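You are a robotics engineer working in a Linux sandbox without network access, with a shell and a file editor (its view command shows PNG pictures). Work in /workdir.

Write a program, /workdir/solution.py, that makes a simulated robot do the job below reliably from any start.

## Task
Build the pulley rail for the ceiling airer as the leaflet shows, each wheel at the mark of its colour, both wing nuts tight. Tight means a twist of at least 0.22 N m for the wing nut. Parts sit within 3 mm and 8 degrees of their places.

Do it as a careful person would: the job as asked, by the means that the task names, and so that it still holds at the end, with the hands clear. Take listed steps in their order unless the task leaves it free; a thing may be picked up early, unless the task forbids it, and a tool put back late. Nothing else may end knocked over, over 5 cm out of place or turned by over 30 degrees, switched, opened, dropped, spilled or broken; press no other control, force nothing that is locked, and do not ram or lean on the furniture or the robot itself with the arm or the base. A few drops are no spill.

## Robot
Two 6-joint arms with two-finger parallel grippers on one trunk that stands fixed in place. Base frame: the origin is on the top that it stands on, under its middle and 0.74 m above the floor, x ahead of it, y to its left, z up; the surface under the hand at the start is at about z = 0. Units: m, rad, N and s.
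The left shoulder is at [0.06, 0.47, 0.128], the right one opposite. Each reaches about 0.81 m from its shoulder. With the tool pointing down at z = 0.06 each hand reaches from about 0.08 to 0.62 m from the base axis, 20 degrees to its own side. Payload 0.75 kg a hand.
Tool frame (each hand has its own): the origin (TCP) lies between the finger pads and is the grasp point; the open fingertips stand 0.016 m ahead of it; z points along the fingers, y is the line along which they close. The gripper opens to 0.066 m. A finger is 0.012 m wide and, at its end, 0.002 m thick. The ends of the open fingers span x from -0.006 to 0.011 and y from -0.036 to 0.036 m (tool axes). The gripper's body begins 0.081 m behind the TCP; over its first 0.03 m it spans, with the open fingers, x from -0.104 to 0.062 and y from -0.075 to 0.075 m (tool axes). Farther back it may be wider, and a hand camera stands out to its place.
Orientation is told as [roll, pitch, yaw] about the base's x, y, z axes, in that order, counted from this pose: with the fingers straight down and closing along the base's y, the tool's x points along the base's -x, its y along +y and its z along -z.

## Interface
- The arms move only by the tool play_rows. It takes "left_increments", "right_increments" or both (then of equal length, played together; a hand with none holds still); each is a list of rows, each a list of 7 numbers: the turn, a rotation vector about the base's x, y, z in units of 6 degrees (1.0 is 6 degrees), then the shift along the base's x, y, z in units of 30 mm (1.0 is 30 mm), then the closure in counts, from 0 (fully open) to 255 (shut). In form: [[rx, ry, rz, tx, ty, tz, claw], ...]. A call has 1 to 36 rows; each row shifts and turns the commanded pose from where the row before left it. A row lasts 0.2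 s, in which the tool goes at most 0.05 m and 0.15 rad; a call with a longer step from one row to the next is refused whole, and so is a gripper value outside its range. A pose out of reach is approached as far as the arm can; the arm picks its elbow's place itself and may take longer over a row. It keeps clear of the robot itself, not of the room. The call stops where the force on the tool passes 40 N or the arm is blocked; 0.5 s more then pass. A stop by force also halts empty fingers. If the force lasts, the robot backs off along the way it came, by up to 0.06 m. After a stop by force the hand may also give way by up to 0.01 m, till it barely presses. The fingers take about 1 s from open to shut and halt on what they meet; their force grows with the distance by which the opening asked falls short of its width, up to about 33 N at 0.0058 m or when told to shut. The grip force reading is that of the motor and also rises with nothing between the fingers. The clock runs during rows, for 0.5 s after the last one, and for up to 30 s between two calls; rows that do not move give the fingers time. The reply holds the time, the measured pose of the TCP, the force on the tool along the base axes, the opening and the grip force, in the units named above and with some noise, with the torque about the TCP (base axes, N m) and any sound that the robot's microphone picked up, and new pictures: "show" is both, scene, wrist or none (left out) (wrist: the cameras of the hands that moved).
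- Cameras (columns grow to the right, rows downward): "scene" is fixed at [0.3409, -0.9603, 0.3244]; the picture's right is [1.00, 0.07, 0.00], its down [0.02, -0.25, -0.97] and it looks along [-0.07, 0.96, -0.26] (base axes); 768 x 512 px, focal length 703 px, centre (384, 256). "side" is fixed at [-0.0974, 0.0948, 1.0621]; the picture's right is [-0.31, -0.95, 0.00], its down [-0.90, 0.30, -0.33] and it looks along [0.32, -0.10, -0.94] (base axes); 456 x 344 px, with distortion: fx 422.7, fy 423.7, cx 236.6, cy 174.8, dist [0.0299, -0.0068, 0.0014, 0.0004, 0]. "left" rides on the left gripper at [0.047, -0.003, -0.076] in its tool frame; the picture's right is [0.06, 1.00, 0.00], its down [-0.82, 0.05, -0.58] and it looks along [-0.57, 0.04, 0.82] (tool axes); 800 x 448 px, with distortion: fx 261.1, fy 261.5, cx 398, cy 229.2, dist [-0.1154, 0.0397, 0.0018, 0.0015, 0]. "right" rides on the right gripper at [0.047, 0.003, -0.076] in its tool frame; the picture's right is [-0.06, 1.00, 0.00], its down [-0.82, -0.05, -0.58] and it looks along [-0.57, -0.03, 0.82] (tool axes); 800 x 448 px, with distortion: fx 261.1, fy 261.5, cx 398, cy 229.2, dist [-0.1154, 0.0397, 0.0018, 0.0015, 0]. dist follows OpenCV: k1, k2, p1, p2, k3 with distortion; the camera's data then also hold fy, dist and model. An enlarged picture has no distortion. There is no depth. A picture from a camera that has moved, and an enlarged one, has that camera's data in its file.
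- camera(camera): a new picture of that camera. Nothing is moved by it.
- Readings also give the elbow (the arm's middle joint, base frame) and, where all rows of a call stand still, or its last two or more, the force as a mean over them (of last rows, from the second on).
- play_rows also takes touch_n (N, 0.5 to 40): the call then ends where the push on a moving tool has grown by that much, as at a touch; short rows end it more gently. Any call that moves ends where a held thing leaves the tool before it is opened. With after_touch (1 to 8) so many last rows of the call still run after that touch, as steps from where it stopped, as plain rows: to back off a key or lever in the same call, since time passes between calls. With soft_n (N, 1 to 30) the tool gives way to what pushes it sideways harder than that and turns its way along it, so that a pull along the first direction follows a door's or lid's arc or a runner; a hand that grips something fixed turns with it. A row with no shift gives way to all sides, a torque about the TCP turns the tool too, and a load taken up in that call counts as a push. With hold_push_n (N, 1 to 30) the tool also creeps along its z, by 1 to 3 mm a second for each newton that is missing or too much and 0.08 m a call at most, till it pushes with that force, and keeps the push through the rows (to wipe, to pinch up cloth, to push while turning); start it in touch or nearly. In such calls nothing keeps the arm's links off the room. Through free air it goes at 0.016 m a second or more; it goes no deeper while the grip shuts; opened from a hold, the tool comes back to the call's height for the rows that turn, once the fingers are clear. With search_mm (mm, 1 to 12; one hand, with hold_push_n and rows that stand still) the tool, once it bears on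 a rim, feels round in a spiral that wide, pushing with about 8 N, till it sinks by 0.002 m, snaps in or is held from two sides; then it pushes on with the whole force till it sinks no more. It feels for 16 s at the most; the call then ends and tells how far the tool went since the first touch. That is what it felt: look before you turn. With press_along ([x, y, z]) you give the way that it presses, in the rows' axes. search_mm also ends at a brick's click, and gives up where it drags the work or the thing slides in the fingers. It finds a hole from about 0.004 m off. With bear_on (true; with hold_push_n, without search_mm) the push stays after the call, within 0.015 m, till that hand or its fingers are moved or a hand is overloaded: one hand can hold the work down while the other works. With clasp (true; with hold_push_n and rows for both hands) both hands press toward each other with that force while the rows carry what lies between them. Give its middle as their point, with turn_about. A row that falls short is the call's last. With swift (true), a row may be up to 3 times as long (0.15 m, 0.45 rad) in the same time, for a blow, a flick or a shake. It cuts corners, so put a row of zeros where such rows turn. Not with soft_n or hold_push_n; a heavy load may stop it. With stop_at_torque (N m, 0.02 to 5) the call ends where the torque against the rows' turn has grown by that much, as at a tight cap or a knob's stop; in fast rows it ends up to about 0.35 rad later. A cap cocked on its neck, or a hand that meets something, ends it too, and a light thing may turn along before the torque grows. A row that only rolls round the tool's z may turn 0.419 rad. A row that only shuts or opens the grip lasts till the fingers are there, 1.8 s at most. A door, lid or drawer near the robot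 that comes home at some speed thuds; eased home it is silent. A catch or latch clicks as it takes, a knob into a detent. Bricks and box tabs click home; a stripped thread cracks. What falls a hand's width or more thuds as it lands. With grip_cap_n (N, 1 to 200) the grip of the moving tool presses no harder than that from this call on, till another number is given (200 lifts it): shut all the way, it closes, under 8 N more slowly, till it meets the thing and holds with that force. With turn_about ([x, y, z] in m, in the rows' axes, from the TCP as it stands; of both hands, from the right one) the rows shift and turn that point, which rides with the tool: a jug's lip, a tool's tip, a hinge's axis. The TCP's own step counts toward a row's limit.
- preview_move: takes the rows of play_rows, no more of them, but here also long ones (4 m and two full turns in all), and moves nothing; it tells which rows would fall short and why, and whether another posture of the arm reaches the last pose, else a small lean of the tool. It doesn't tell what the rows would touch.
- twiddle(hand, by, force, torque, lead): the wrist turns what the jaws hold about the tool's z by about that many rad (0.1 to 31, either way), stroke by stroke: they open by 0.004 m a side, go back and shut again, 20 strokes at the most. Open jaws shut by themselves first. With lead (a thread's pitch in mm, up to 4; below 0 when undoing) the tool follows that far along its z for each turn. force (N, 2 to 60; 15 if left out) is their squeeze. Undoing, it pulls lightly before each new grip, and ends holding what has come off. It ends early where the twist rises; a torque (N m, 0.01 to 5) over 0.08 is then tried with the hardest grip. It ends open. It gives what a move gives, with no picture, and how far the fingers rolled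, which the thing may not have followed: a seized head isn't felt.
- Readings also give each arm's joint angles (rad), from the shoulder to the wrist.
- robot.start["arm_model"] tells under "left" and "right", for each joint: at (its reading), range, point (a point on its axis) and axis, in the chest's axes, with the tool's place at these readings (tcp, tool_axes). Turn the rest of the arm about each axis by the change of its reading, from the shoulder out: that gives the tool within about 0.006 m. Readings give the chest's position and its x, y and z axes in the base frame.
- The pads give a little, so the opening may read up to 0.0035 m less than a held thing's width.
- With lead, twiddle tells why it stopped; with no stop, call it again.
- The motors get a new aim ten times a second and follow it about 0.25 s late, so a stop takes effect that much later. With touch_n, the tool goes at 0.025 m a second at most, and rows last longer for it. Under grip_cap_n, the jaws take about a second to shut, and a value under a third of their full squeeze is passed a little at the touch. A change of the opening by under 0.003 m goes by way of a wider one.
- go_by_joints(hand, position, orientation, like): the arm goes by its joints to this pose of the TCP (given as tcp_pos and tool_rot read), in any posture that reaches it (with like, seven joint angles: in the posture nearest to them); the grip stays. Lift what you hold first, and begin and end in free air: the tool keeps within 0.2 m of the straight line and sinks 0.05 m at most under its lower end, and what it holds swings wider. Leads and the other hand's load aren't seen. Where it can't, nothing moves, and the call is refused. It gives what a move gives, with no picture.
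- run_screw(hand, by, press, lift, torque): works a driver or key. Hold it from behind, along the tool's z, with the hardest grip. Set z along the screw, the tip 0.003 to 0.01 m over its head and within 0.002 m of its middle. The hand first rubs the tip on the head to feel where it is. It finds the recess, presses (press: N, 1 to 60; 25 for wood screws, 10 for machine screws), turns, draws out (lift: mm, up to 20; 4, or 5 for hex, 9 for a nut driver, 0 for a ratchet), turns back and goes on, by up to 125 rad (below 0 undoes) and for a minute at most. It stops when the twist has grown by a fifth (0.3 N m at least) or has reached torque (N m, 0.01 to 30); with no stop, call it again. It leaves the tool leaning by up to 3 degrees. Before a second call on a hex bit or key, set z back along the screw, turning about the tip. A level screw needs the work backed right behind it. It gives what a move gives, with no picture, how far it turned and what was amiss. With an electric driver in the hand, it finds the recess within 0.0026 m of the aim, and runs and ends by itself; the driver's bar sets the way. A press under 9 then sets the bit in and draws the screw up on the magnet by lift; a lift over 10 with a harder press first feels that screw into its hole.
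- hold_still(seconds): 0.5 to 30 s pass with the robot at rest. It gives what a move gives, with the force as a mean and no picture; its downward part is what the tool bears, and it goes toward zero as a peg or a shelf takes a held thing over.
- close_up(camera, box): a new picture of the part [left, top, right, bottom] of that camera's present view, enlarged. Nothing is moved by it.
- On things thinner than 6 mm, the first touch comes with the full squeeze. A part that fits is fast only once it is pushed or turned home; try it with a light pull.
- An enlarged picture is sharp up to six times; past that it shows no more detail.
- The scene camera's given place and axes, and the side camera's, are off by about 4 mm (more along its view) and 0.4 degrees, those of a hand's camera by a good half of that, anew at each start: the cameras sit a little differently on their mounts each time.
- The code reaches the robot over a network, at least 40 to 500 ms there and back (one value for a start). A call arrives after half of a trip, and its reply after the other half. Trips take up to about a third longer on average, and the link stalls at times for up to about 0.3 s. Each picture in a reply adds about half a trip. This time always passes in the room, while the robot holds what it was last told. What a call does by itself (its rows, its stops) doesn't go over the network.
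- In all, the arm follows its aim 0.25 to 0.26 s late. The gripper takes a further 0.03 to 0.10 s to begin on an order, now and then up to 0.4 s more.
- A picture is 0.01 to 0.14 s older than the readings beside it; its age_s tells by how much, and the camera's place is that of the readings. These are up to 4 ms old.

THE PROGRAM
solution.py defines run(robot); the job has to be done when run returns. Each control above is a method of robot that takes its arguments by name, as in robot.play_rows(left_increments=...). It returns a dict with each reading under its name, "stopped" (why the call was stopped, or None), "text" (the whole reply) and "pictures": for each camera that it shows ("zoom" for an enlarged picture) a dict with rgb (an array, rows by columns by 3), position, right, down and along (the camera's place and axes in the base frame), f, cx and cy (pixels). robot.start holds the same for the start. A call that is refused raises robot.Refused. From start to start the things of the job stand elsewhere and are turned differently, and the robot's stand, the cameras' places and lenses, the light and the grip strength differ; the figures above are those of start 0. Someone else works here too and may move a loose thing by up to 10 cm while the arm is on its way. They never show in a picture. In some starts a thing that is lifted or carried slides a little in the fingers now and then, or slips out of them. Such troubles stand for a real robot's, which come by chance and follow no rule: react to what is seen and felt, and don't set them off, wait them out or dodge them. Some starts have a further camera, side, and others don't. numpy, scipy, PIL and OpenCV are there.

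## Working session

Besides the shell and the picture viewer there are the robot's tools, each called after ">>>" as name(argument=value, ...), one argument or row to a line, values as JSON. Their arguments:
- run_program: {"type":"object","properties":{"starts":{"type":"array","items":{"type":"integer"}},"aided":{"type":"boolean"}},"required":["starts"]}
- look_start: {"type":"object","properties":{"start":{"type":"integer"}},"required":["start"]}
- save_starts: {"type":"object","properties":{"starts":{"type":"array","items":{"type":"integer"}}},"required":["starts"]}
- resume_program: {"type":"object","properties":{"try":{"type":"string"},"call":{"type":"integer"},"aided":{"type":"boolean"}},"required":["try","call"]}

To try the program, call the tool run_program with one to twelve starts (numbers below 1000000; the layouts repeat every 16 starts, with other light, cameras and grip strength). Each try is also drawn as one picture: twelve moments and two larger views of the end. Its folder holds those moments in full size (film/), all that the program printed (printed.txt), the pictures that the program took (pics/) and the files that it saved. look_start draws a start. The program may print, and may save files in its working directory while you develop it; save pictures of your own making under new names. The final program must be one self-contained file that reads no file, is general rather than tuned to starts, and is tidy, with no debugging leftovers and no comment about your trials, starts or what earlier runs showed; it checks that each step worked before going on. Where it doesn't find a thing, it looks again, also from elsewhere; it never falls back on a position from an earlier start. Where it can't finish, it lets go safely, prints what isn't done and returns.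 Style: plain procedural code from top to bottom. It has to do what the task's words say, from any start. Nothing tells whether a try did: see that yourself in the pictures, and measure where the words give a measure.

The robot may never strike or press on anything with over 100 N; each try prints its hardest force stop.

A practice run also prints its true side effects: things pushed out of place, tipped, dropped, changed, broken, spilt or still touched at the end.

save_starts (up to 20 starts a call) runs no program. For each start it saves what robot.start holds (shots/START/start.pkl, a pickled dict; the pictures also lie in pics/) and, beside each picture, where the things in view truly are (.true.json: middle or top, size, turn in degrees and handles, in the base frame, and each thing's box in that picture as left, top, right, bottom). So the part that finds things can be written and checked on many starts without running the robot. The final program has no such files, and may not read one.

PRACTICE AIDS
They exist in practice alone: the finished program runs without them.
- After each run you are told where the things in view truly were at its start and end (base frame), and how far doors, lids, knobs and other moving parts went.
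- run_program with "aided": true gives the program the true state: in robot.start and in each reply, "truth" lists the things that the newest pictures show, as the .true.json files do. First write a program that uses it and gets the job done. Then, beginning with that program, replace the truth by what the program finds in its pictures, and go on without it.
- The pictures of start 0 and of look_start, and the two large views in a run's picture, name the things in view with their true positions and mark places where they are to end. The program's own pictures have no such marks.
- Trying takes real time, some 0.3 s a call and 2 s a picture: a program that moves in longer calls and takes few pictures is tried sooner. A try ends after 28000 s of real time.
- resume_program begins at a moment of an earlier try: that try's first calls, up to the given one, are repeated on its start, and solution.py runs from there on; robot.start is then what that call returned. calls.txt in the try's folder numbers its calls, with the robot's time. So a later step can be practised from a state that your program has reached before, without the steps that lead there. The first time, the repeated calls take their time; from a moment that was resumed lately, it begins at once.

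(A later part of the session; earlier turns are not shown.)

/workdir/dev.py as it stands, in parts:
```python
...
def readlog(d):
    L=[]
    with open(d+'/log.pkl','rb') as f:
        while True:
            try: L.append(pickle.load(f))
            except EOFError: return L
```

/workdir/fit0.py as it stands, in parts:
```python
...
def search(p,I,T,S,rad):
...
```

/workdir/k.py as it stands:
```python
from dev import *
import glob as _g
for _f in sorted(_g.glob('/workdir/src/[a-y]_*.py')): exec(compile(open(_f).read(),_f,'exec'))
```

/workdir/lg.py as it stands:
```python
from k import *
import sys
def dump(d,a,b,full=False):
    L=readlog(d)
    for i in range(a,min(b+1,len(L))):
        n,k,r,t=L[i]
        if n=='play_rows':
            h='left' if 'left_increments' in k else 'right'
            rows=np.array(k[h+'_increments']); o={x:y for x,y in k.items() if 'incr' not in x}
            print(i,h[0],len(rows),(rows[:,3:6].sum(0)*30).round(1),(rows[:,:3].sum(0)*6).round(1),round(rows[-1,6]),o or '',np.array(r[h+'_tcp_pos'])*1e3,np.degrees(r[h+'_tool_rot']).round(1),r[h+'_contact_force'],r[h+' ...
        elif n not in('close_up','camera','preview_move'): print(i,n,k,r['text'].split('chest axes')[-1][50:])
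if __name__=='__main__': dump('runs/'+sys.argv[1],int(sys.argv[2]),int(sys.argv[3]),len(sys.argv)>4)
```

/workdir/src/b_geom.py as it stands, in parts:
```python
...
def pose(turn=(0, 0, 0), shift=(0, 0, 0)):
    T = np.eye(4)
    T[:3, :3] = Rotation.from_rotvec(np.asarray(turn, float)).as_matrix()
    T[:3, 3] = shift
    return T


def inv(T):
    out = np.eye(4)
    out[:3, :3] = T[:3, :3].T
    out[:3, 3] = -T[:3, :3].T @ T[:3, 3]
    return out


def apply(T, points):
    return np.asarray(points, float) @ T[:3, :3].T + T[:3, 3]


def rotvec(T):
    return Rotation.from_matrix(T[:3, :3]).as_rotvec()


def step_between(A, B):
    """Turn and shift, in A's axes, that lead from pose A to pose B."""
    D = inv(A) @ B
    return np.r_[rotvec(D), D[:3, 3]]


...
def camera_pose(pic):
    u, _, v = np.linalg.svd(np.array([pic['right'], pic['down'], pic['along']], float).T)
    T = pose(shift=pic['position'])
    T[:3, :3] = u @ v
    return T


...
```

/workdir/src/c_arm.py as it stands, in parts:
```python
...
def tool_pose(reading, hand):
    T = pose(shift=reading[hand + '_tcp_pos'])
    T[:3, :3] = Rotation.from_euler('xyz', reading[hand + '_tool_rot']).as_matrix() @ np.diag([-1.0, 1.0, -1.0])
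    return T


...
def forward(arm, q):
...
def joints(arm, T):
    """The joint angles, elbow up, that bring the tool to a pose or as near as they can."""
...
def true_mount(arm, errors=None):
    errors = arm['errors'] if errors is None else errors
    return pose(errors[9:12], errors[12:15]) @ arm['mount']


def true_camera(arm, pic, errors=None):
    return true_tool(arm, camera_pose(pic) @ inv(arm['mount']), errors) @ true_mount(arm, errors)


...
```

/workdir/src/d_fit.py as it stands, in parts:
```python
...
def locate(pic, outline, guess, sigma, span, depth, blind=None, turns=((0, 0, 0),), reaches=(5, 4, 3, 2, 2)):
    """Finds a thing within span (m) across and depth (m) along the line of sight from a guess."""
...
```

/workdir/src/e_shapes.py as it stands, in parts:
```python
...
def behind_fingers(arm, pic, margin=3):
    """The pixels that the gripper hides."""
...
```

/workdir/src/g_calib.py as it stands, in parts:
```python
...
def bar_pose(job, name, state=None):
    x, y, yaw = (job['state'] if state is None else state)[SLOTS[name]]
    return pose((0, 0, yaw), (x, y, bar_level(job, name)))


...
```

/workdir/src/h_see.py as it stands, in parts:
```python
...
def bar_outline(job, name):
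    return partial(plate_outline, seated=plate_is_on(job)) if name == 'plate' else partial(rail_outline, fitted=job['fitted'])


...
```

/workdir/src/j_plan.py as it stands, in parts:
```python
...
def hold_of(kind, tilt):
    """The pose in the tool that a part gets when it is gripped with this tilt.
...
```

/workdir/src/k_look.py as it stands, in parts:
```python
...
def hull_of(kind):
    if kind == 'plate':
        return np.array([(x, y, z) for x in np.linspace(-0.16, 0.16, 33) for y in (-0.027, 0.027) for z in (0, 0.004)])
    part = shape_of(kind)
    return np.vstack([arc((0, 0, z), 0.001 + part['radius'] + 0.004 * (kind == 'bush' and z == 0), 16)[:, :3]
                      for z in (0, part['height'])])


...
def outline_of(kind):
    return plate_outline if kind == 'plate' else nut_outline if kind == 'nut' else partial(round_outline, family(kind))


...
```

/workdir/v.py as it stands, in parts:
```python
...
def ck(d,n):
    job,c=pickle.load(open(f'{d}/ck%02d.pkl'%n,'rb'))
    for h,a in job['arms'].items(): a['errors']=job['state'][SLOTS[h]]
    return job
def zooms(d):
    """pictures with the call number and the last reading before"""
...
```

```bash
cd /workdir && cat > t31.py <<'EOF'
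from v import *
Z=zooms('runs/027_start12'); print([p['call'] for p in Z])
ims=[cv2.resize(p['rgb'][210:400,320:500,::-1],None,fx=3,fy=3,interpolation=cv2.INTER_CUBIC) for p in (Z[6],Z[8],Z[9])]
cv2.imwrite('tmp/a.png',np.hstack(ims))
EOF
python3 t31.py; python3 lg.py 027_start12 14 30 | cut -c1-200; ls runs/027_start12/film | head -20
```

```text
[4, 12, 13, 14, 16, 18, 20, 22, 24, 26, 29, 31, 32, 33, 35, 37, 39, 41, 43, 45, 48]
15 l 4 [ 4.7 -0.2 -7.6] [-0.1 -0.1 -0.1] 255 {'touch_n': 8} [316.5   3.5  56.1] [ -4.4  -0.5 -72.6] [-3.7, 5.8, 0.9] 0.08 12.2 
17 l 4 [ 0.8 -2.2 -3.8] [-0.6 -0.2 -0. ] 255 {'touch_n': 8} [318.8  -0.3  54.4] [ -4.1  -1.6 -72.5] [-2.5, 1.4, 1.4] 0.06 12.2 
19 l 4 [-1.4  1.5 -5.7] [ 0.3  0.3 -0. ] 255 {'touch_n': 8} [317.3   1.1  48.9] [ -4.4  -1.2 -73. ] [-2.2, 2.3, 1.1] 0.03 12.2 
21 l 4 [ 0.   0.2 -1.6] [-0. -0.  0.] 255 {'touch_n': 8} [317.7   1.2  47.8] [ -4.4  -1.3 -73. ] [0.8, -1.5, 2.1] 0.06 12.2 
23 l 4 [-0.3  0.1 -1.5] [0.  0.1 0. ] 255 {'touch_n': 8} [317.4   1.1  45. ] [ -4.5  -1.4 -73. ] [0.8, -3.0, 1.3] -0.07 12.2 
25 l 5 [ 0.1  0.1 -5.7] [0.1 0.  0.1] 255 {'touch_n': 5} [317.4   1.2  44.7] [ -4.5  -1.4 -72.9] [0.9, -1.7, 3.3] 0.03 12.2 in row 5 (
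27 l 3 [ 0.  0. 30.] [-0. -0. -0.] 255  [315.8   3.7  61.5] [ -4.9  -0.1 -73.3] [-0.1, -0.5, -2.5] -0.04 12.2 
28 go_by_joints {'hand': 'left', 'position': [0.3185061197402015, -0.0015244158711429853, 0.07782209571632137], 'orientation': [-0.07618277951665742, -0.03639194633191534, -1.2654857235412924]} 0]]
30 l 9 [-2.2 -1.2 -2.7] [ 0.4 -0.1  0.1] 255  [313.3  -1.8  68.7] [ -4.2  -0.8 -72.4] [-2.1, 3.3, 0.8] 0.05 12.2 
00_0s.png
01_18s.png
02_37s.png
03_55s.png
04_77s.png
05_98s.png
06_111s.png
07_132s.png
08_158s.png
09_186s.png
10_219s.png
11_248s.png
```

View /workdir/tmp/a.png

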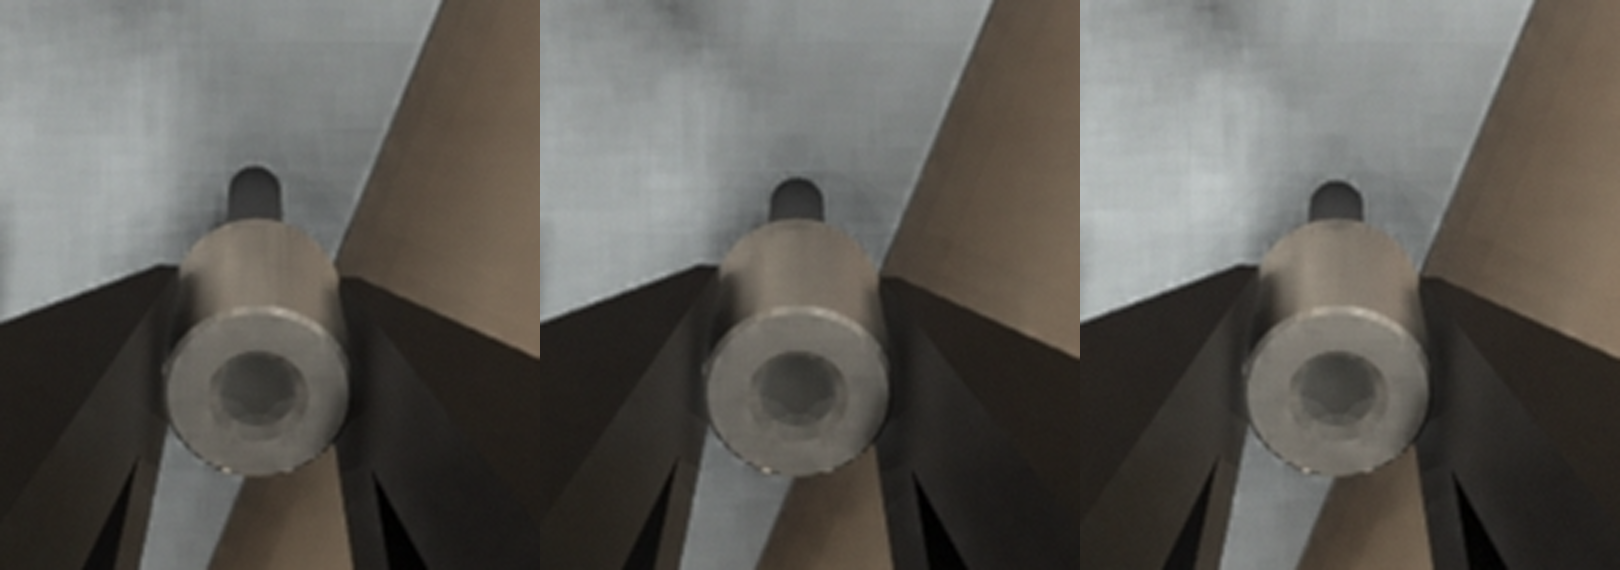

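```bash
cd /workdir && cat > t32.py <<'EOF'
from v import *
d='runs/027_start12'; job=ck('runs/026_start12',2); arm=job['arms']['left']; job['trace']=[]
Z={p['call']:p for p in zooms(d)}
hold=hold_of('roller',0)
for c in (12,13,14,24,26,31,32,48):
    p=Z[c]; bl=behind_fingers(arm,p)
    seen,share,info=locate(p,outline_of('roller'),inv(true_mount(arm))@hold,[0.03,0.15,0.1]+[0.005]*3,0.006,0.005,bl)
    H=true_mount(arm)@seen
    p['load']=apply(H,hull_of('roller'))
    guess=inv(true_camera(arm,p))@bar_pose(job,'rail')
    R,sh,_=locate(p,bar_outline(job,'rail'),guess,[0.02]*3+[0.005]*3,0.005,0.003,behind_fingers(arm,p))
    rel=inv(R)@seen
    print(c,round(p['f']),round(p['cx']),round(p['cy']),'%.2f'%share,(H[:3,3]*1e3).round(1),np.degrees(step_between(hold,H)[:2]).round(1),'rail %.2f'%sh,(rel[:3,3]*1e3).round(1), np.round((inv(tool_pose(p['last'],'left'))@camera_pose(p))[:3,2],4))
    if c==48: print('belief',(true_camera(arm,p)@seen)[:3,3], bar_pose(job,'rail')[:3,3], np.degrees(job['state'][32]))
EOF
python3 t32.py; ls runs/027_start12 runs/027_start12/pics | head -30
```

```text
12 430 403 396 0.76 [ 4.3 -0.2 19.6] [0.1 0.9] rail 0.93 [-62.9  18.3  43.5] [-0.573  0.035  0.819]
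13 1363 398 438 0.82 [ 4.5 -0.2 18.9] [ 0.2 -0.2] rail 0.87 [-63.1  18.1  44.3] [-0.573  0.035  0.819]
14 430 403 396 0.78 [ 4.2 -0.2 19.7] [0. 1.] rail 0.93 [-62.9  18.3  43.3] [-0.572  0.035  0.819]
24 430 403 396 0.73 [ 4.8 -0.2 17.9] [ 0.5 -1.4] rail 0.94 [-62.9  22.5  23.1] [-0.573  0.036  0.819]
26 430 403 396 0.73 [ 4.8 -0.2 17.9] [ 0.5 -1.4] rail 0.94 [-63.1  22.5  22.8] [-0.573  0.035  0.819]
31 430 403 396 0.78 [ 4.3 -0.2 19.6] [-0.   0.9] rail 0.91 [-59.7  19.   45.4] [-0.574  0.036  0.818]
32 1352 398 458 0.82 [ 4.5 -0.2 18.8] [ 0.1 -0.2] rail 0.76 [-59.9  18.9  46.3] [-0.573  0.036  0.819]
48 430 403 396 0.78 [ 4.2 -0.1 19.9] [0.1 1. ] rail 0.93 [-61.5  23.6  36.2] [-0.573  0.036  0.819]
belief [0.317 0.004 0.036] [ 0.292 -0.056  0.   ] -91.27837249758701
runs/027_start12:
calls.txt
film
film.png
log.pkl
pics
printed.txt
solution.py
trace.txt

runs/027_start12/pics:
118_zoom.json
118_zoom.png
123_zoom.json
123_zoom.png
132_zoom.json
132_zoom.png
133_zoom.json
133_zoom.png
134_zoom.json
134_zoom.png
136_zoom.json
136_zoom.png
138_zoom.json
138_zoom.png
141_zoom.json
141_zoom.png
143_zoom.json
143_zoom.png
145_zoom.json
```

```bash
cd /workdir && cat runs/027_start12/trace.txt | cut -c1-600; cat > t33.py <<'EOF'
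from v import *
d='runs/027_start12'; job=ck('runs/026_start12',2); arm=job['arms']['left']; job['trace']=[]
Z={p['call']:p for p in zooms(d)}
for c,p in Z.items():
    A=camera_pose(p)@inv(arm['mount']); B=tool_pose(p['last'],'left')
    print(c,((A-B)[:3,3]*1e3).round(2),np.degrees(rotvec(A@inv(B))).round(2))
hold=hold_of('roller',0)
p=Z[13]; bl=behind_fingers(arm,p)
for dx in (-2,0,2,3):
  for dz in (-1,1):
    g=pose(shift=(dx/1e3,0,dz/1e3))@hold
    seen,share,info=locate(p,outline_of('roller'),inv(true_mount(arm))@g,[0.03,0.15,0.1]+[0.005]*3,0.006,0.005,bl,[(0,k*0.12,0) for k in range(-3,4)])
    H=true_mount(arm)@seen; print(dx,dz,'%.3f'%share,(H[:3,3]*1e3).round(2),np.degrees(step_between(hold,H)[:2]).round(1))
EOF
python3 t33.py
```

```text
    
[2] roller [0.235 0.034] left 0 285 0.01 
4 [ 0.91 -1.44 -0.09] [ 0.05  0.01 -0.03]
12 [ 0.71 -1.01 -0.07] [ 0.08  0.06 -0.03]
13 [ 0.8  -1.   -0.17] [ 0.09  0.07 -0.03]
14 [ 0.8  -0.98 -0.18] [ 0.1   0.07 -0.03]
16 [ 0.87 -1.22 -0.33] [ 0.1  -0.03 -0.03]
18 [ 0.74 -1.16 -0.02] [ 0.09  0.03 -0.02]
20 [ 0.59 -0.92 -0.22] [0.05 0.01 0.01]
22 [ 0.48 -1.39 -0.18] [ 0.12  0.01 -0.04]
24 [ 0.49 -1.23 -0.18] [0.07 0.02 0.03]
26 [ 0.48 -1.22 -0.19] [ 0.07  0.04 -0.06]
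29 [ 0.27 -1.28 -0.16] [-0.    0.12 -0.  ]
31 [ 0.49 -1.22 -0.16] [ 0.04 -0.01 -0.03]
32 [ 0.48 -1.21 -0.16] [ 0.05 -0.01 -0.03]
33 [ 0.58 -1.2  -0.27] [ 0.06 -0.   -0.03]
35 [ 0.65 -0.93 -0.27] [0.1  0.02 0.02]
37 [ 0.63 -0.87 -0.13] [ 0.04  0.06 -0.01]
39 [ 0.65 -1.33 -0.22] [0.11 0.03 0.02]
41 [ 0.64 -1.06  0.08] [0.1  0.02 0.02]
43 [ 0.6  -1.03 -0.06] [ 0.1   0.01 -0.02]
45 [ 0.67 -1.4  -0.03] [0.01 0.02 0.01]
48 [ 0.45 -1.31 -0.58] [0.07 0.03 0.04]
-2 -1 0.820 [ 4.51 -0.16 18.87] [ 0.2 -0.2]
-2 1 0.820 [ 4.51 -0.16 18.88] [ 0.2 -0.2]
0 -1 0.820 [ 4.52 -0.16 18.87] [ 0.2 -0.2]
0 1 0.820 [ 4.51 -0.16 18.88] [ 0.2 -0.2]
2 -1 0.820 [ 4.51 -0.16 18.87] [ 0.2 -0.2]
2 1 0.819 [ 4.51 -0.16 18.88] [ 0.2 -0.2]
3 -1 0.819 [ 4.51 -0.16 18.87] [ 0.2 -0.2]
3 1 0.819 [ 4.51 -0.16 18.88] [ 0.2 -0.2]
```

```bash
cd /workdir && cat > t34.py <<'EOF'
from v import *
import sys
for d in sorted(glob.glob('runs/026_*'))+['runs/014_start4']:
    L=readlog(d); rows={}
    for i,(n,a,r,t) in enumerate(L):
        if 'left_tcp_pos' in r: last=r
        for c,p in r.get('pictures',{}).items():
            h=a.get('camera',c)
            if h in('left','right'):
                M=inv(tool_pose(last,h))@camera_pose(p)
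                rows.setdefault((h,n),[]).append(np.r_[M[:3,3]*1e3,joints({'shoulder':np.array([0.06,0.47 if h=='left' else -0.47,0.128])},tool_pose(last,h)),last[h+'_finger_gap']*1e3])
    print(d)
    for k,v in sorted(rows.items()):
        v=np.array(v); print('  ',k,len(v),np.median(v[:,:3],0).round(2),(1.48*np.median(abs(v[:,:3]-np.median(v[:,:3],0)),0)).round(2), 'corr gap',[round(np.corrcoef(v[:,j],v[:,9])[0,1],2) for j in range(3)] if len(v)>20 else '')
EOF
python3 t34.py 2>&1 | cut -c1-170
```

```text
runs/026_start10
   ('left', 'close_up') 67 [ 48.46  -2.33 -76.4 ] [0.27 0.88 0.17] corr gap [np.float64(-0.05), np.float64(0.23), np.float64(-0.05)]
   ('left', 'play_rows') 40 [ 47.59  -1.26 -76.4 ] [0.2  0.17 0.26] corr gap [np.float64(0.02), np.float64(-0.13), np.float64(0.04)]
   ('left', 'start') 1 [ 47.44  -1.22 -76.42] [0. 0. 0.] corr gap 
   ('right', 'close_up') 92 [ 47.38   2.91 -75.97] [0.14 0.26 0.19] corr gap [np.float64(-0.19), np.float64(0.2), np.float64(-0.2)]
   ('right', 'play_rows') 40 [ 47.35   2.54 -76.  ] [0.16 0.23 0.16] corr gap [np.float64(0.02), np.float64(0.07), np.float64(0.09)]
   ('right', 'start') 1 [ 47.34   2.61 -76.  ] [0. 0. 0.] corr gap 
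runs/026_start11
   ('left', 'close_up') 31 [ 48.17  -2.7  -76.39] [0.23 0.22 0.16] corr gap [np.float64(-0.04), np.float64(0.13), np.float64(-0.17)]
   ('left', 'play_rows') 58 [ 47.52  -1.59 -76.28] [0.14 0.17 0.17] corr gap [np.float64(-0.0), np.float64(0.0), np.float64(-0.0)]
   ('left', 'start') 1 [ 47.26  -1.5  -76.48] [0. 0. 0.] corr gap 
   ('right', 'close_up') 56 [ 47.22   2.91 -75.93] [0.1  0.19 0.19] corr gap [np.float64(0.28), np.float64(-0.26), np.float64(-0.06)]
   ('right', 'play_rows') 58 [ 47.28   2.58 -75.93] [0.16 0.13 0.17] corr gap [np.float64(-0.15), np.float64(0.15), np.float64(0.09)]
   ('right', 'start') 1 [ 47.28   2.95 -75.99] [0. 0. 0.] corr gap 
runs/026_start12
   ('left', 'close_up') 58 [ 46.07  -3.6  -76.03] [0.16 0.17 0.16] corr gap [np.float64(0.21), np.float64(-0.18), np.float64(-0.14)]
   ('left', 'play_rows') 49 [ 47.53  -3.97 -76.14] [0.19 0.19 0.15] corr gap [np.float64(-0.07), np.float64(0.34), np.float64(-0.11)]
   ('left', 'start') 1 [ 47.45  -3.84 -76.22] [0. 0. 0.] corr gap 
   ('right', 'close_up') 11 [ 46.9    2.68 -75.87] [0.08 0.35 0.17] corr gap 
   ('right', 'play_rows') 49 [ 46.67   2.8  -75.92] [0.13 0.15 0.23] corr gap [np.float64(0.17), np.float64(0.02), np.float64(-0.18)]
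   ('right', 'start') 1 [ 46.9    2.56 -76.  ] [0. 0. 0.] corr gap 
runs/026_start13
   ('left', 'close_up') 21 [ 47.89  -1.51 -76.46] [0.26 0.25 0.24] corr gap [np.float64(0.03), np.float64(0.12), np.float64(-0.01)]
   ('left', 'play_rows') 22 [ 46.26  -1.54 -76.63] [0.22 0.22 0.17] corr gap [np.float64(-0.0), np.float64(0.0), np.float64(-0.0)]
   ('left', 'start') 1 [ 46.25  -1.3  -76.5 ] [0. 0. 0.] corr gap 
   ('right', 'close_up') 78 [ 47.11   3.22 -75.95] [0.2  0.18 0.25] corr gap [np.float64(0.07), np.float64(-0.27), np.float64(-0.14)]
   ('right', 'play_rows') 22 [ 47.49   2.92 -75.91] [0.15 0.11 0.15] corr gap [np.float64(-0.37), np.float64(0.26), np.float64(-0.3)]
   ('right', 'start') 1 [ 47.51   3.06 -75.87] [0. 0. 0.] corr gap 
runs/026_start8
   ('left', 'close_up') 47 [ 46.93  -4.58 -76.29] [0.18 0.22 0.17] corr gap [np.float64(-0.24), np.float64(0.26), np.float64(-0.32)]
   ('left', 'play_rows') 56 [ 48.54  -3.69 -76.43] [0.19 0.15 0.19] corr gap [np.float64(-0.1), np.float64(0.02), np.float64(-0.24)]
   ('left', 'start') 1 [ 48.5   -3.62 -76.46] [0. 0. 0.] corr gap 
   ('right', 'close_up') 67 [ 47.18   2.39 -76.  ] [0.21 0.15 0.13] corr gap [np.float64(0.33), np.float64(0.07), np.float64(0.09)]
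   ('right', 'play_rows') 40 [ 46.68   2.48 -76.02] [0.16 0.14 0.12] corr gap [np.float64(0.11), np.float64(0.08), np.float64(0.0)]
   ('right', 'start') 1 [ 46.66   2.46 -75.67] [0. 0. 0.] corr gap 
runs/026_start9
   ('left', 'close_up') 58 [ 48.02  -2.16 -76.35] [0.3  0.6  0.24] corr gap [np.float64(-0.11), np.float64(0.19), np.float64(-0.04)]
   ('left', 'play_rows') 22 [ 47.2   -1.48 -76.33] [0.24 0.15 0.18] corr gap [np.float64(-0.0), np.float64(0.0), np.float64(0.0)]
   ('left', 'start') 1 [ 47.21  -1.16 -76.09] [0. 0. 0.] corr gap 
   ('right', 'close_up') 75 [ 47.29   3.01 -75.85] [0.22 0.29 0.22] corr gap [np.float64(0.03), np.float64(-0.06), np.float64(-0.04)]
   ('right', 'play_rows') 22 [ 47.36   2.53 -75.87] [0.14 0.19 0.18] corr gap [np.float64(-0.41), np.float64(0.1), np.float64(0.09)]
   ('right', 'start') 1 [ 47.29   2.36 -75.81] [0. 0. 0.] corr gap 
runs/014_start4
   ('left', 'camera') 1 [ 47.36  -1.37 -76.37] [0. 0. 0.] corr gap 
   ('left', 'close_up') 25 [ 48.43  -2.56 -76.32] [0.18 0.39 0.2 ] corr gap [np.float64(0.07), np.float64(-0.06), np.float64(-0.34)]
   ('left', 'play_rows') 12 [ 47.43  -1.42 -76.45] [0.27 0.17 0.12] corr gap 
   ('left', 'start') 1 [ 47.36  -1.47 -76.49] [0. 0. 0.] corr gap 
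   ('right', 'camera') 1 [ 47.45   2.75 -75.92] [0. 0. 0.] corr gap 
   ('right', 'close_up') 33 [ 47.31   2.99 -75.85] [0.22 0.15 0.23] corr gap [np.float64(0.02), np.float64(0.07), np.float64(0.17)]
   ('right', 'play_rows') 12 [ 47.4    2.67 -75.97] [0.09 0.22 0.21] corr gap 
   ('right', 'start') 1 [ 47.59   2.45 -76.13] [0. 0. 0.] corr gap 
```

```bash
cd /workdir && cat > t35.py <<'EOF'
from v import *
for d in ['runs/026_start12','runs/026_start8','runs/026_start10','runs/026_start13','runs/014_start4']:
    L=readlog(d); s=L[0][2]
    for h in('left','right'):
        arm={'shoulder':np.add(s['chest position'], s['arm_model'][h]['point'][1])}
        A=[];B=[];C=[];D=[];Q=[]
        for i,(n,a,r,t) in enumerate(L):
            if 'left_tcp_pos' in r:
                last=r; T=tool_pose(r,h); j=np.array(r[h+'_joint angles']); Q.append((j,joints(arm,T),T))
            for c,p in r.get('pictures',{}).items():
                if a.get('camera',c)==h:
                    T=tool_pose(last,h); C.append(np.c_[np.eye(3),T[:3,:3]]); D.append(np.array(p['position'])-T[:3,3])
        J=np.array([q[0] for q in Q])[:,[0,1,3,4,5,6]]; K=np.array([q[1] for q in Q])
        sg=np.array([np.sign(np.corrcoef(J[:,k],K[:,k])[0,1]) for k in range(6)]); off=np.median(K-J*sg,0)
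        off=np.round(off/(np.pi/2))*np.pi/2*(abs(off)>1)+off*(abs(off)<1)*0 if False else off
        for j,k,T in zip(J,K,[q[2] for q in Q]):
            F=forward(arm,j*sg+off); A.append(np.c_[np.eye(3),T[:3,:3]]); B.append((T-F)[:3,3])
        def fit(A,B):
            A=np.vstack(A);B=np.concatenate(B); x=np.linalg.solve(A.T@A+1e-3*np.eye(6),A.T@B); return (x*1e3).round(2),round(np.median(abs(A@x-B))*1.48e3,2)
        print(d[5:],h,'off',off.round(3),'read-FK',*fit(A,B),'cam-read',*fit(C,D))
EOF
python3 t35.py 2>&1 | cut -c1-230
```

```text
026_start12 left off [-0.    -0.002  0.002  0.    -0.001 -0.001] read-FK [ 0.11 -0.02 -0.01  0.1  -0.05  0.  ] 0.28 cam-read [ -0.44  -1.1    0.63  47.    -2.87 -75.56] 0.18
026_start12 right off [-0.    -0.002  0.001 -0.001 -0.     0.   ] read-FK [-0.09 -0.42  0.44 -0.13  0.39  0.47] 0.17 cam-read [  0.33  -0.08   0.01  47.01   2.92 -75.9 ] 0.18
026_start8 left off [-0.    -0.002  0.002  0.    -0.001 -0.001] read-FK [ 0.29 -0.1  -0.08  0.28  0.02 -0.12] 0.27 cam-read [ -1.45  -0.77   0.82  47.08  -2.92 -75.56] 0.16
026_start8 right off [ 0.    -0.001  0.002 -0.    -0.002  0.001] read-FK [ 0.07 -0.11  0.21  0.02  0.08  0.18] 0.25 cam-read [  0.39  -0.32   0.29  47.03   2.86 -75.7 ] 0.15
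026_start10 left off [ 0.    -0.002  0.001  0.    -0.    -0.   ] read-FK [-0.07  0.1   0.11 -0.06 -0.05  0.1 ] 0.26 cam-read [ -0.53   1.59   0.77  47.01  -2.8  -75.61] 0.16
026_start10 right off [ 0.    -0.002  0.001 -0.    -0.001  0.001] read-FK [ 0.18 -0.05 -0.24  0.09  0.07 -0.22] 0.26 cam-read [ -0.32  -0.28   0.21  47.05   2.83 -75.74] 0.17
026_start13 left off [ 0.    -0.001  0.001  0.    -0.001 -0.001] read-FK [-0.05  0.18 -0.55 -0.03 -0.22 -0.62] 0.26 cam-read [  0.86   1.31   0.52  47.04  -2.82 -75.85] 0.18
026_start13 right off [-0.    -0.002  0.002  0.    -0.001  0.001] read-FK [-0.06 -0.1  -0.05 -0.11  0.02 -0.05] 0.26 cam-read [ -0.39   0.08   0.34  47.02   2.86 -75.58] 0.19
014_start4 left off [-0.001 -0.002  0.     0.001  0.001 -0.002] read-FK [ 0.25 -0.03  0.03  0.22 -0.07  0.05] 0.26 cam-read [ -0.33   1.51   0.98  47.02  -2.99 -75.38] 0.19
014_start4 right off [-0.    -0.002  0.001 -0.    -0.     0.001] read-FK [ 0.22 -0.18 -0.24  0.17  0.19 -0.18] 0.25 cam-read [ -0.24  -0.21   0.7   47.08   2.92 -75.18] 0.17
```

```bash
cd /workdir && for s in 9 10; do grep -A12 "step 16" runs/026_start$s/trace.txt | sed 's/(see,[^N]*//g' | cut -c1-900; done; grep -o "(tip.*(stroke[^r]*r" runs/026_start{9,10}/trace.txt | cut -c1-200
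```

```text
[529] step 16
    
[530] nut [ 0.54  -0.292] right 0 27 4.99 over
    
[533] nut [ 0.538 -0.293] right 0.33 8 4.57 over
    
[557] nut [ 0.16  -0.005] left 0 270 0.01 
    N,(39.0),(2.0),0.08,False) N,(38.4),(2.0),0.09,False) N,(37.8),(2.0),0.06,False) N,(37.0),(2.0),0.04,False) N,(36.6),(2.0),0.1,False) N,(35.9),(2.0),0.07,False) N,(35.3),(1.9),0.07,False) N,(34.8),(2.0),0.12,False) N,(34.0),(2.1),0.05,False) N,(33.3),(2.3),0.05,False) N,(33.0),(2.3),0.14,False) N,(32.5),(2.5),-0.24,True) 0.18 0.23 0.36 0.38 0.43 
[682] step 17
    
[684] nut [ 0.351 -0.47 ] right 0 336 0.02 
    
[687] nut [ 0.351 -0.471] right 0 1 0.01 
[815] step 16
    
[816] nut [ 0.264 -0.255] right 0 127 1.1 over
    
[819] nut [ 0.264 -0.254] right 0 100 1.05 over
    
[836] nut [ 0.161 -0.004] left 0 270 0.01 
    N,(38.8),(2.0),0.13,False) N,(38.5),(2.0),0.11,False) N,(37.8),(2.1),0.07,False) N,(37.3),(2.0),0.08,False) N,(36.1),(2.0),0.07,False) N,(35.7),(2.2),0.08,False) N,(35.2),(2.2),0.08,False) N,(34.5),(2.5),0.09,False) N,(33.9),(2.6),0.08,False) N,(33.3),(2.6),0.11,False) N,(32.8),(2.6),0.17,False) N,(32.3),(2.6),-0.25,True) 0.25 0.31 0.34 0.33 0.37 0.43 
[964] step 17
    
[966] nut [ 0.419 -0.386] right 0 315 0.06 
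    
[969] nut [ 0.42  -0.386] right 0 298 0.1 
runs/026_start9/trace.txt:(tip,([ 0.7,-0.7, 8.5]),[1.8,-1.9,9.8]) (stroke,(0.04,False),([ 1. ,-2.2, 7.3])) (r
runs/026_start9/trace.txt:(tip,([ 0. ,-0.4, 8.6]),[-1.2,-1.6,8.2]) (stroke,(0.11,False),([1.1,1.2,7.6])) (r
runs/026_start10/trace.txt:(tip,([0.2,0.3,8.4]),[1.7,0.5,10.1]) (stroke,(0.11,False),([ 1.3,-1.2, 7.7])) (r
runs/026_start10/trace.txt:(tip,([-0.5, 0.1, 8.2]),[0.2,-2.2,5.6]) (stroke,(0.13,False),([0.3,1.6,7.4])) (r
```

```bash
cd /workdir && cat > tr.py <<'EOF'
import sys,re
# tr.py RUN pattern [before] [width]: the trace lines before matching lines, surveys left out
L=open('runs/%s/trace.txt'%sys.argv[1]).read().split('\n'); n=int(sys.argv[3]) if len(sys.argv)>3 else 2; w=int(sys.argv[4]) if len(sys.argv)>4 else 900
shown=set()
for i,l in enumerate(L):
    if re.search(sys.argv[2],l):
        for k in range(max(i-n,0),i+1):
            if k in shown: continue
            shown.add(k); t=re.sub(r'\([rp],(np.)?(True|False)_?,(None|\((\([\d.]+\),?)(\d+|\[[^\]]*\])?\))\) ?','',L[k]); t=re.sub(r'[\[\]() ]+(?=[\d-])|[\])]+','',t) if k<i and L[k].startswith('  ') and 0 else t.replace('([','').replace('])','').replace('((','(').replace(', ',',')
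            if t.strip(): print(t if len(t)<w else t[:w//2]+' ... '+t[-w//2:])
EOF
for s in 8 10 11 13; do echo == $s; python3 tr.py 026_start$s "Setback: (the [a-z]* (does|was not gr|is not)|it found)" 2 700 | head -14; done
```

```text
== 8
[140] bush [0.233 0.205] left 0.17 300 0.34 
    (see,(0.86),0.8,1.2,-1.8,0.1,0. ) 0.6/7/0.2 1.0/2/0.4 0.2/2/0.3 (at,1.6,-0.9,0.4) (gap,0.0128) (turn,34) (rail,(0.84),1)) (held,(0.87),-0.3,-0.1,-0. ,-0.8,-0.1,-0.9) 0.3/7/0.2 0.3/3/0.1 (Z,-0.5,0.4,24.5,-0.1,0.1,0.2) (z,-1. ,1.5,24.2,0.2,0.2,0.2) (rail,(0.85),0)) (held,(0.82),0.3,0.9,-0. ,-0.2,0.1,-0. ) 1.3/7/0.2 0.5/4/0.0 (Z,-0.6,-0.8,24.9,0.  ... ,0.9,-2.7,25. ,-0.6,-0.5,0.3) (rail,(0.86),0)) (held,(0.87),-0.1,0.1,-0. ,-0. ,-0. ,-0. ) 0.4/7/0.3 2.0/2/0.7 1.5/2/0.4 0.7/-0/0.3 | 0.6/8/0.2 0.5/2/0.1 (Z,0.4,-1.4,25.1,-0.5,-0.3,0.5) (z,0.8,-1.9,25.1,-0.5,-0.5,0.5) (rail,(0.84),1)) (held,(0.86),-0.,0.,-0.,-0.,-0.,0.) 0.7/9/0.2 0.1/4/0.2 (Z,-1.3,2.1,24.3,0.5,0. ,0.3) (z,-0.7,1.4,23.6,0.5,-0. ,0.3)
[209] Setback: the bush does not go on its pin
[239] bush [0.505 0.14 ] left 0.17 330 0.34 
    (see,(0.85),2.7,-0.7,-1.3,0.2,-0.1) 1.3/9/0.4 0.4/2/0.4 (at,-0.3,-0.5,1.5) (at,-1.2,0.9,-2.8) (gap,0.0127) (turn,34) (rail,(0.84),0)) (held,(0.86),0.1,0.1,-0. ,0.3,-0.2,-0.5) 2.1/7/0.3 0.5/4/0.4 (Z,-0.4,-1.1,25.2,0.2,-0.1,0.5) (z,0.9,-2.9,25.2,-0.6,-0.6,0.6) (rail,(0.81),1)) (held,(0.86),0.4,0.6,-0. ,-0.1,0.1,0. ) 0.8/7/0.3 0.4/4/0.3 (Z,0. ,-0. ... 6,-0.1,23.9,0.1,-0.2,0.1) (rail,(0.81),0)) (held,(0.85),0.1,1.4,0. ,-0.3,0. ,0.1) 0.4/6/0.3 0.7/5/0.1 0.8/2/0.1 0.9/2/0.6 | 0.2/6/0.1 0.5/4/0.1 (Z,0.2,-0.9,25.3,-0.2,-0.1,0.1) (z,0.6,-3.1,25.1,-0.8,-0.3,0.1) (rail,(0.83),0)) (held,(0.85),-0. ,0.3,-0. ,-0.1,0. ,0. ) 0.3/8/0.3 0.4/2/0.1 (Z,-0.3,-1.2,25.2,-0.4,-0. ,0.3) (z,0.9,-2.4,25.3,-0.8,-0.4,0.2)
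[316] Setback: the bush does not go on its pin
[436] red [0.242 0.125] left 0.17 300 0.34 
    (see,(0.89),-0.3,0.5,0.1,0.,0.) 0.2/7/0.1 0.7/3/0.1 (at,-0.3,-0.4,0.7) (gap,0.0426) (turn,34) (rail,(0.76),1)) (held,(0.85),-0.2,0.1,0. ,-1.8,-0.2,0. ) 1.5/7/0.3 1.2/1/0.4 0.9/1/0.4 0.8/0/0.2 | 1.1/6/0.2 0.3/3/0.2 (z,-0. ,0.6,17. ,0.2,-0.3,0.2) (Z,-0.7,1.8,13.8,0.8,-0.3,0.3) (Z,0.3,0. ,12. ,0.1,-0.7,0.4) (rail,(0.79),2)) (held,(0.8),1.2,12.8,-0 ... ,0.2) 0.0/7/0.4 1.0/2/0.2 1.2/2/0.1 1.6/-1/0.5 | 0.9/6/0.5 1.8/4/0.4 0.6/1/0.1 (z,-0.8,-0.3,17.7,-0.1,-0.1,0.3) (Z,-0.2,-1.5,15.2,-0.4,-0.1,0.2) (Z,0.3,-2.1,15.3,-0.7,-0.1,0.3) (rail,(0.75),2)) (held,(0.78),0.1,1.2,-0. ,-0.2,0. ,0.1) 0.5/7/0.2 0.4/3/0.4 (z,0.2,0.2,17.5,0.2,-0.2,-0.1) (Z,0.6,-1.2,15.4,-0.2,-0.3,-0.1) (Z,1. ,-2.5,15.2,-0.8,-0.3,-0.1)
[520] Setback: the red does not go on its pin
[666] plate [ 0.43  -0.147] right 0 90 0.05 
    (see,(0.93),0. ,-0.2,-0.1,-0.1,-0. ) 1.0/7/0.5 0.5/3/0.4 (at,0.1,-0.3,1.3) (gap,0.0516) (turn,-180) (rail,(0.72),0)) (held,(0.9),0.1,-0.3,-0.1,0.3,-0.2,-0.7) 0.7/7/0.4 0.6/2/0.4 0.5/2/0.3 (z,0.6,0.5,13.5,0.2,0.3,-0. ) (Z,0.3,-0.3,2. ,0.2,0.2,-0.1) (z,0.8,0.8,1.7,0.5,0.2,-0.2) (rail,(0.71),2)) (held,(0.9),-0.1,-0. ,-0. ,0. ,-0. ,-0. ) 0.4/7/0.3  ... (rail,(0.7),2)) (held,(0.91),0.1,0.5,0. ,-0. ,-0. ,0. ) 0.4/7/0.3 0.9/3/0.2 0.6/2/0.3 0.3/1/0.3 (z,0.1,0. ,11.1,-0. ,0.3,-0.1) (Z,0.4,-0.3,1.5,0.4,0. ,-0.1) (z,0.7,0.1,1.5,0.5,0.1,0. ) (rail,(0.71),3)) (held,(0.91),-0.1,0. ,-0. ,0. ,0. ,0. ) 0.4/8/0.5 0.4/3/0.2 (z,0.3,0.3,12.7,0.1,-0.2,-0. ) (Z,-0.2,-0.4,1.5,0.6,0.1,0. ) (Z,0.7,0.5,1.6,0.6,0.1,0. )
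[755] Setback: the plate does not go on its pin
== 10
[55] spacer [ 0.19  -0.005] left 0 285 0.0 
    (see,(0.03),20.4,-9.3,4. ,0.,-0.)
[57] Setback: the spacer is not where it was
[132] roller [ 0.221 -0.091] right 0.17 60 0.34 
    (see,(0.85),-0.5,0.1,0.4,0.1,-0.3) 0.5/7/0.3 0.4/3/0.4 (at,-0.3,-0.3,1.3) (gap,0.0124) (turn,155) (rail,(0.87),1)) (held,(0.67),-0.1,0.3,0. ,0.1,-0.2,-0.5) 2.2/2/0.6 0.6/2/0.1 (z,0.3,3.5,17.5,0.6,-0.4,-0.2) (Z,0.3,3.7,17.5,0.7,-0.5,-0.2) (z,0.3,3.8,17.5,0.7,-0.6,-0.4) (rail,(0.88),1)) (held,(0.68),-0. ,0.1,0. ,0. ,-0. ,-0. ) 0.7/9/0.2 1.1/3/0.2 ... 3/1/0.1 1.1/1/0.2 0.5/0/0.4 (Z,-0. ,-1.6,16.5,-0.4,-0.3,-0.8) (z,1.1,0.9,16.5,0.2,-0.6,-0.8) (rail,(0.87),1)) (held,(0.67),-0. ,0.1,0. ,0. ,0. ,-0.1) 0.8/9/0.2 0.8/2/0.2 1.6/0/0.1 1.4/-0/0.0 | 1.0/6/0.2 1.8/4/0.4 1.6/3/0.5 1.2/0/0.5 | 1.3/7/0.4 1.3/4/0.3 0.5/-1/0.5 | 0.8/7/0.2 0.2/4/0.0 (Z,-0. ,0.1,15.8,0. ,-0.1,-0.4) (z,0. ,0.2,15.7,0.2,-0.1,-0.4)
[232] Setback: the roller does not go on its pin
[452] bush [0.568 0.231] left 0 90 0.87 
    (see,(0.85),4.8,0.2,-0.7,0.1,0.1) (see,(0.87),-0. ,0. ,-0.2,0.3,0.2) touched | 1.4/10/0.1 0.7/0/0.3 (at,1.4,-0.9,3.3) (at,-1.8,0.7,-4.4) (gap,0.0205)
[468] Setback: the bush was not gripped
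== 11
[565] washer [ 0.453 -0.29 ] right 0.33 30 0.7 
    (see,(0.87),-0.3,0.4,-2. ,0.1,-0.1) 1.2/7/0.1 0.8/4/0.2 (at,-0.2,-0.6,0.3) (gap,0.0037)
[573] Setback: the washer was not gripped
== 13
[57] spacer [ 0.406 -0.445] right 0 0 0.0 
    (see,(0.03),11.1,14.9,11.2,0.,-0.)
[59] Setback: the spacer is not where it was
[547] washer [ 0.424 -0.305] right 0.17 30 0.57 
    (see,(0.86),-1.9,0.7,-1.3,-0.2,-0.2) 0.7/8/0.1 0.9/3/0.1 (at,0.6,0.6,0.5) (gap,0.0231) (turn,120) (rail,(0.91),1)) (held,(0.83),0.1,-1.2,0. ,0.3,-0.2,-1.4) (stud,(0.59),0.7,-0.5) 0.8/8/0.1 0.3/2/0.2 (Z,-1.2,-1.1,10.8,-0.3,0.1,-0.5) (z,-0.1,0.1,13.2,-0.2,-0.2,-0.5) (rail,(0.92),0)) (held,(0.83),0.1,-16.4,0. ,0.7,0.1,0.3) (stud,(0.56),0.4,-0.8) 1.5/5/2.1 | 1.2/5/2.3 | 0.9/14/2.8 | 1.0/11/2.6 | (rail,(0.85),0)) (held,(0.76),0.4,-12.3,0. ,-0.1,0.1,1.6) (stud,0.0,0.,0.) touched | touched
[589] Setback: it found no way there; nothing moved
[590] Setback: it found no way there; nothing moved
[591] Setback: it found no way there; nothing moved
[592] Setback: it found no way there; nothing moved
[593] Setback: it found no way there; nothing moved
```

```bash
cd /workdir && cat > st.py <<'EOF'
import sys,re,glob
import numpy as np
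# per insertion: kind, arm, tilt, number of line-ups, pushes; settle rounds
for d in sorted(sum((glob.glob('runs/%s*'%a) for a in sys.argv[1:]),[])):
    L=open(d+'/trace.txt').read().split('\n'); out=[]
    for i,l in enumerate(L[:-1]):
        m=re.match(r'\[(\d+)\] (\w+) \[.*\] (left|right) (\S+) (\S+)',l)
        if m and '(turn' in L[i+1]:
            t=L[i+1].split('(turn')[1]; n=t.count('(held'); bars=t.count('|')
            out.append('%s%s%s:%d%s'%(m.group(2)[:3],m.group(3)[0].upper(),'' if m.group(4)=='0' else '~',n,'/%d'%bars if bars else ''))
        if 'Setback' in l: out.append('!'+l.split()[-1])
    print(d[5:],' '.join(out))
EOF
python3 st.py 026; for s in 9 10; do tail -3 runs/026_start$s/trace.txt | sed 's/(see,[^N]*//g' | cut -c1-600; done; python3 tr.py 026_start10 "Setback: the roller" 1 3000 | head -1 | sed 's/(rail/\n(rail/g'; python3 lg.py 026_start10 140 156 | cut -c1-160
```

```text
026_start10 !was spaL:1/1 spaR:1/1 rolR~:6/7 !pin rolL:2/3 rolR:2/2 rolR:4/6 busL:1/1 !gripped busL~:1 busL~:1/1 busR~:4 redL:1/1 yelL:1/1 greL~:1 bluR:2/1 plaR~:1 wasL:1/1 wasR:1 nutL:1/1 nutR:1
026_start11 spaL~:1/1 spaR:2/4 rolR:1/1 rolR:6/2 rolR:1/1 busL:3/5 busL~:1 busL~:1/2 busR:2/3 redL:1 yelR:1/1 greL~:1/3 bluR~:1 plaR:1/1 !gripped wasR~:2/2 !found !found !found !found !found
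026_start12 spaR~:1/1 spaR:2 rolL:6/2 !pin !was rolL:6/6 !pin rolL:6/3 !pin rolL:6/5 !pin
026_start13 spaR~:1 !was spaR:1 rolR:5/3 rolR:3 rolR:5/1 busL:1/1 busL~:1 busR:3/2 busR:1 redL:1 yelL~:1/2 greR:2/1 bluR:1 plaR:1 wasR~:3/5 !moved !moved !moved !moved !moved
026_start8 spaR:1 spaR:1 rolR:1/1 rolR:1 rolR:1 busL~:6/1 !pin busL~:6/3 !pin busR:1 busR~:1/1 busR:1 busR:1/1 redL~:6/3 !pin redR:1 yelR:1 greR:1 bluR:1 plaR:6/2 !pin !found !found !found !found
026_start9 spaR~:1 !was spaR~:1 rolR:1 rolR:2/1 rolR:4/1 busL:1 busL~:1 busL~:2/1 busR:1/1 redL:1/1 yelL~:1/1 greL~:1/1 bluR:1 plaR~:1 wasL:1 wasR:1 nutL:1/1 nutR:1
[687] nut [ 0.351 -0.471] right 0 1 0.01 
    N,(39.6),(2.0),0.08,False) N,(38.8),(2.0),0.1,False) N,(38.1),(2.0),0.13,False) N,(37.5),(2.0),0.05,False) N,(36.9),(2.0),0.1,False) N,(36.2),(2.1),0.08,False) N,(35.5),(2.2),0.11,False) N,(34.9),(2.2),0.09,False) N,(34.3),(2.3),0.09,False) N,(33.7),(2.2),0.11,False) N,(33.1),(2.2),0.09,False) N,(32.4),(2.3),-0.24,True) 0.14 0.16 0.16 0.14 0.17 0.15 0.17 0.23 0.22 0.25 0.29 0.3 0.33 0.36 0.45 
[815] step 18
[969] nut [ 0.42  -0.386] right 0 298 0.1 
    N,(38.7),(2.0),0.12,False) N,(38.4),(2.0),0.12,False) N,(37.4),(2.0),0.11,False) N,(37.1),(2.1),0.12,False) N,(36.3),(2.1),0.1,False) N,(35.7),(2.0),0.09,False) N,(35.1),(2.0),0.12,False) N,(34.6),(2.0),0.13,False) N,(33.8),(2.0),0.16,False) N,(32.8),(2.0),0.1,False) N,(32.5),(2.1),0.13,False) N,(31.8),(2.1),-0.14,True) 0.2 0.23 0.22 0.26 0.2 0.29 0.31 0.33 0.31 0.38 0.41 0.43 0.49 
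[1104] step 18
    (see,(0.85),-0.5,0.1,0.4,0.1,-0.3) 0.5/7/0.3 0.4/3/0.4 (at,-0.3,-0.3,1.3) (gap,0.0124) (turn,155) 
(rail,(0.87),1)) (held,(0.67),-0.1,0.3,0. ,0.1,-0.2,-0.5) 2.2/2/0.6 0.6/2/0.1 (z,0.3,3.5,17.5,0.6,-0.4,-0.2) (Z,0.3,3.7,17.5,0.7,-0.5,-0.2) (z,0.3,3.8,17.5,0.7,-0.6,-0.4) 
(rail,(0.88),1)) (held,(0.68),-0. ,0.1,0. ,0. ,-0. ,-0. ) 0.7/9/0.2 1.1/3/0.2 1.7/-1/0.3 0.7/-1/0.4 | 1.3/5/0.4 1.5/2/0.1 1.3/2/0.1 1.9/-1/0.6 | 2.1/9/0.1 0.4/-1/0.5 (Z,-0.3,-0.7,15.8,-0.6,-0.2,-0.8) (z,0.3,0. ,15.9,-0.3,-0.3,-0.9) 
(rail,(0.87),1)) (held,(0.69),-0. ,-0.1,0. ,-0. ,-0. ,0.1) 0.9/8/0.1 0.6/1/0.4 (Z,-0. ,0.1,16.3,-0.1,-0.5,-0.5) (z,0.2,0.3,16.2,-0.1,-0.6,-0.7) 
(rail,(0.88),0)) (held,(0.65),-0.1,0. ,0. ,0. ,-0. ,-0. ) 1.0/9/0.2 0.8/4/0.3 2.1/1/0.4 0.6/-1/0.2 (Z,-0.3,-0.2,15.8,-0.1,-0.1,-0.6) (z,0.2,0.6,16. ,0.1,-0.1,-0.7) 
(rail,(0.86),0)) (held,(0.7),-0. ,0.6,-0. ,-0.2,-0. ,0.1) 1.2/6/0.1 2.2/0/0.4 1.0/-1/0.5 1.2/-1/0.5 | 1.2/8/0.2 2.1/3/0.0 1.6/1/0.1 2.3/-0/0.9 | 0.4/5/0.4 1.3/1/0.1 1.1/1/0.2 0.5/0/0.4 (Z,-0. ,-1.6,16.5,-0.4,-0.3,-0.8) (z,1.1,0.9,16.5,0.2,-0.6,-0.8) 
(rail,(0.87),1)) (held,(0.67),-0. ,0.1,0. ,0. ,0. ,-0.1) 0.8/9/0.2 0.8/2/0.2 1.6/0/0.1 1.4/-0/0.0 | 1.0/6/0.2 1.8/4/0.4 1.6/3/0.5 1.2/0/0.5 | 1.3/7/0.4 1.3/4/0.3 0.5/-1/0.5 | 0.8/7/0.2 0.2/4/0.0 (Z,-0. ,0.1,15.8,0. ,-0.1,-0.4) (z,0. ,0.2,15.7,0.2,-0.1,-0.4)
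140 r 15 [101.6 120.3   6.2] [-0.1  0.   1. ] 255  [324.   31.1  67.1] [ 2.3 -9.3 53.5] [-1.0, -2.2, 1.5] 0.08 12.4 
143 r 5 [ -3.9   2.1 -12.1] [ 0.7 -0.2 -0.3] 255 {'touch_n': 8} [319.5  31.1  49.9] [ 2.4 -9.7 53.5] [3.6, 4.8, 1.5] 0.08 12.4 
144 r 4 [0.5 1.9 0.4] [ 0.5 -0.2 -0.3] 255 {'touch_n': 8} [319.9  32.5  49.9] [  2.6 -10.1  53. ] [0.2, -1.2, 1.3] 0.08 12.4 
145 r 7 [ 0.3  0.7 -8.9] [ 0.  -0.1  0. ] 255 {'touch_n': 5} [320.2  36.3  47.9] [  2.6 -10.9  53. ] [1.7, 0.5, 4.3] 0.1 12.4 
146 r 7 [-0.2 -3.2 -6.9] [-0.7  0.1 -0.4] 255 {'touch_n': 5} [320.2  36.4  47.9] [  2.6 -11.1  53. ] [-1.5, -2.4, 0.0] -0.02 12.4 in row 3 (
147 r 7 [-0.3 -3.3 -6.9] [-0.9  0.1 -0.4] 255 {'touch_n': np.int64(9)} [320.2  36.5  47.9] [  2.5 -11.1  52.8] [1.3, 3.1, 3.7] 0.07 12.4 
148 r 3 [ 0.  0. 25.] [ 0. -0. -0.] 255  [317.5  30.6  54.3] [ 2.  -8.9 52.9] [-0.7, -1.1, -3.1] 0.09 12.4 
149 go_by_joints {'hand': 'right', 'position': [0.3178422222969727, 0.03300985724812426, 0.06610212004589733], 'orientation': [0.03415160575576409, -0.184313273
150 r 10 [ 2.5  1.6 12.3] [ 1.  -0.1  1.4] 255  [323.5  31.6  70.4] [  2.4 -10.4  53.8] [-0.3, -0.8, 1.4] 0.04 12.4 
153 r 5 [ -3.6   1.9 -15.3] [ 0.1  0.2 -0.6] 255 {'touch_n': 8} [319.8  34.   57. ] [  2.6 -10.5  53.3] [0.5, 1.7, 2.1] 0.11 12.4 
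154 r 4 [ 0.  -0.6 -5.4] [-0.2  0.  -0.3] 255 {'touch_n': 8} [318.8  33.1  51.1] [  2.6 -10.5  53.3] [1.0, 0.9, 2.3] 0.08 12.4 
155 r 4 [ 1.   0.2 -1.1] [ 0.  -0.2 -0.4] 255 {'touch_n': 8} [318.3  32.6  47.4] [  2.3 -10.3  52.5] [0.2, -0.1, 0.9] 0.05 12.4 
156 r 4 [1.3 0.7 0.3] [ 0.2 -0.4 -0. ] 255 {'touch_n': 8} [319.   33.4  47.3] [  2.3 -10.6  52.5] [0.8, 0.8, 0.5] 0.05 12.4 
```

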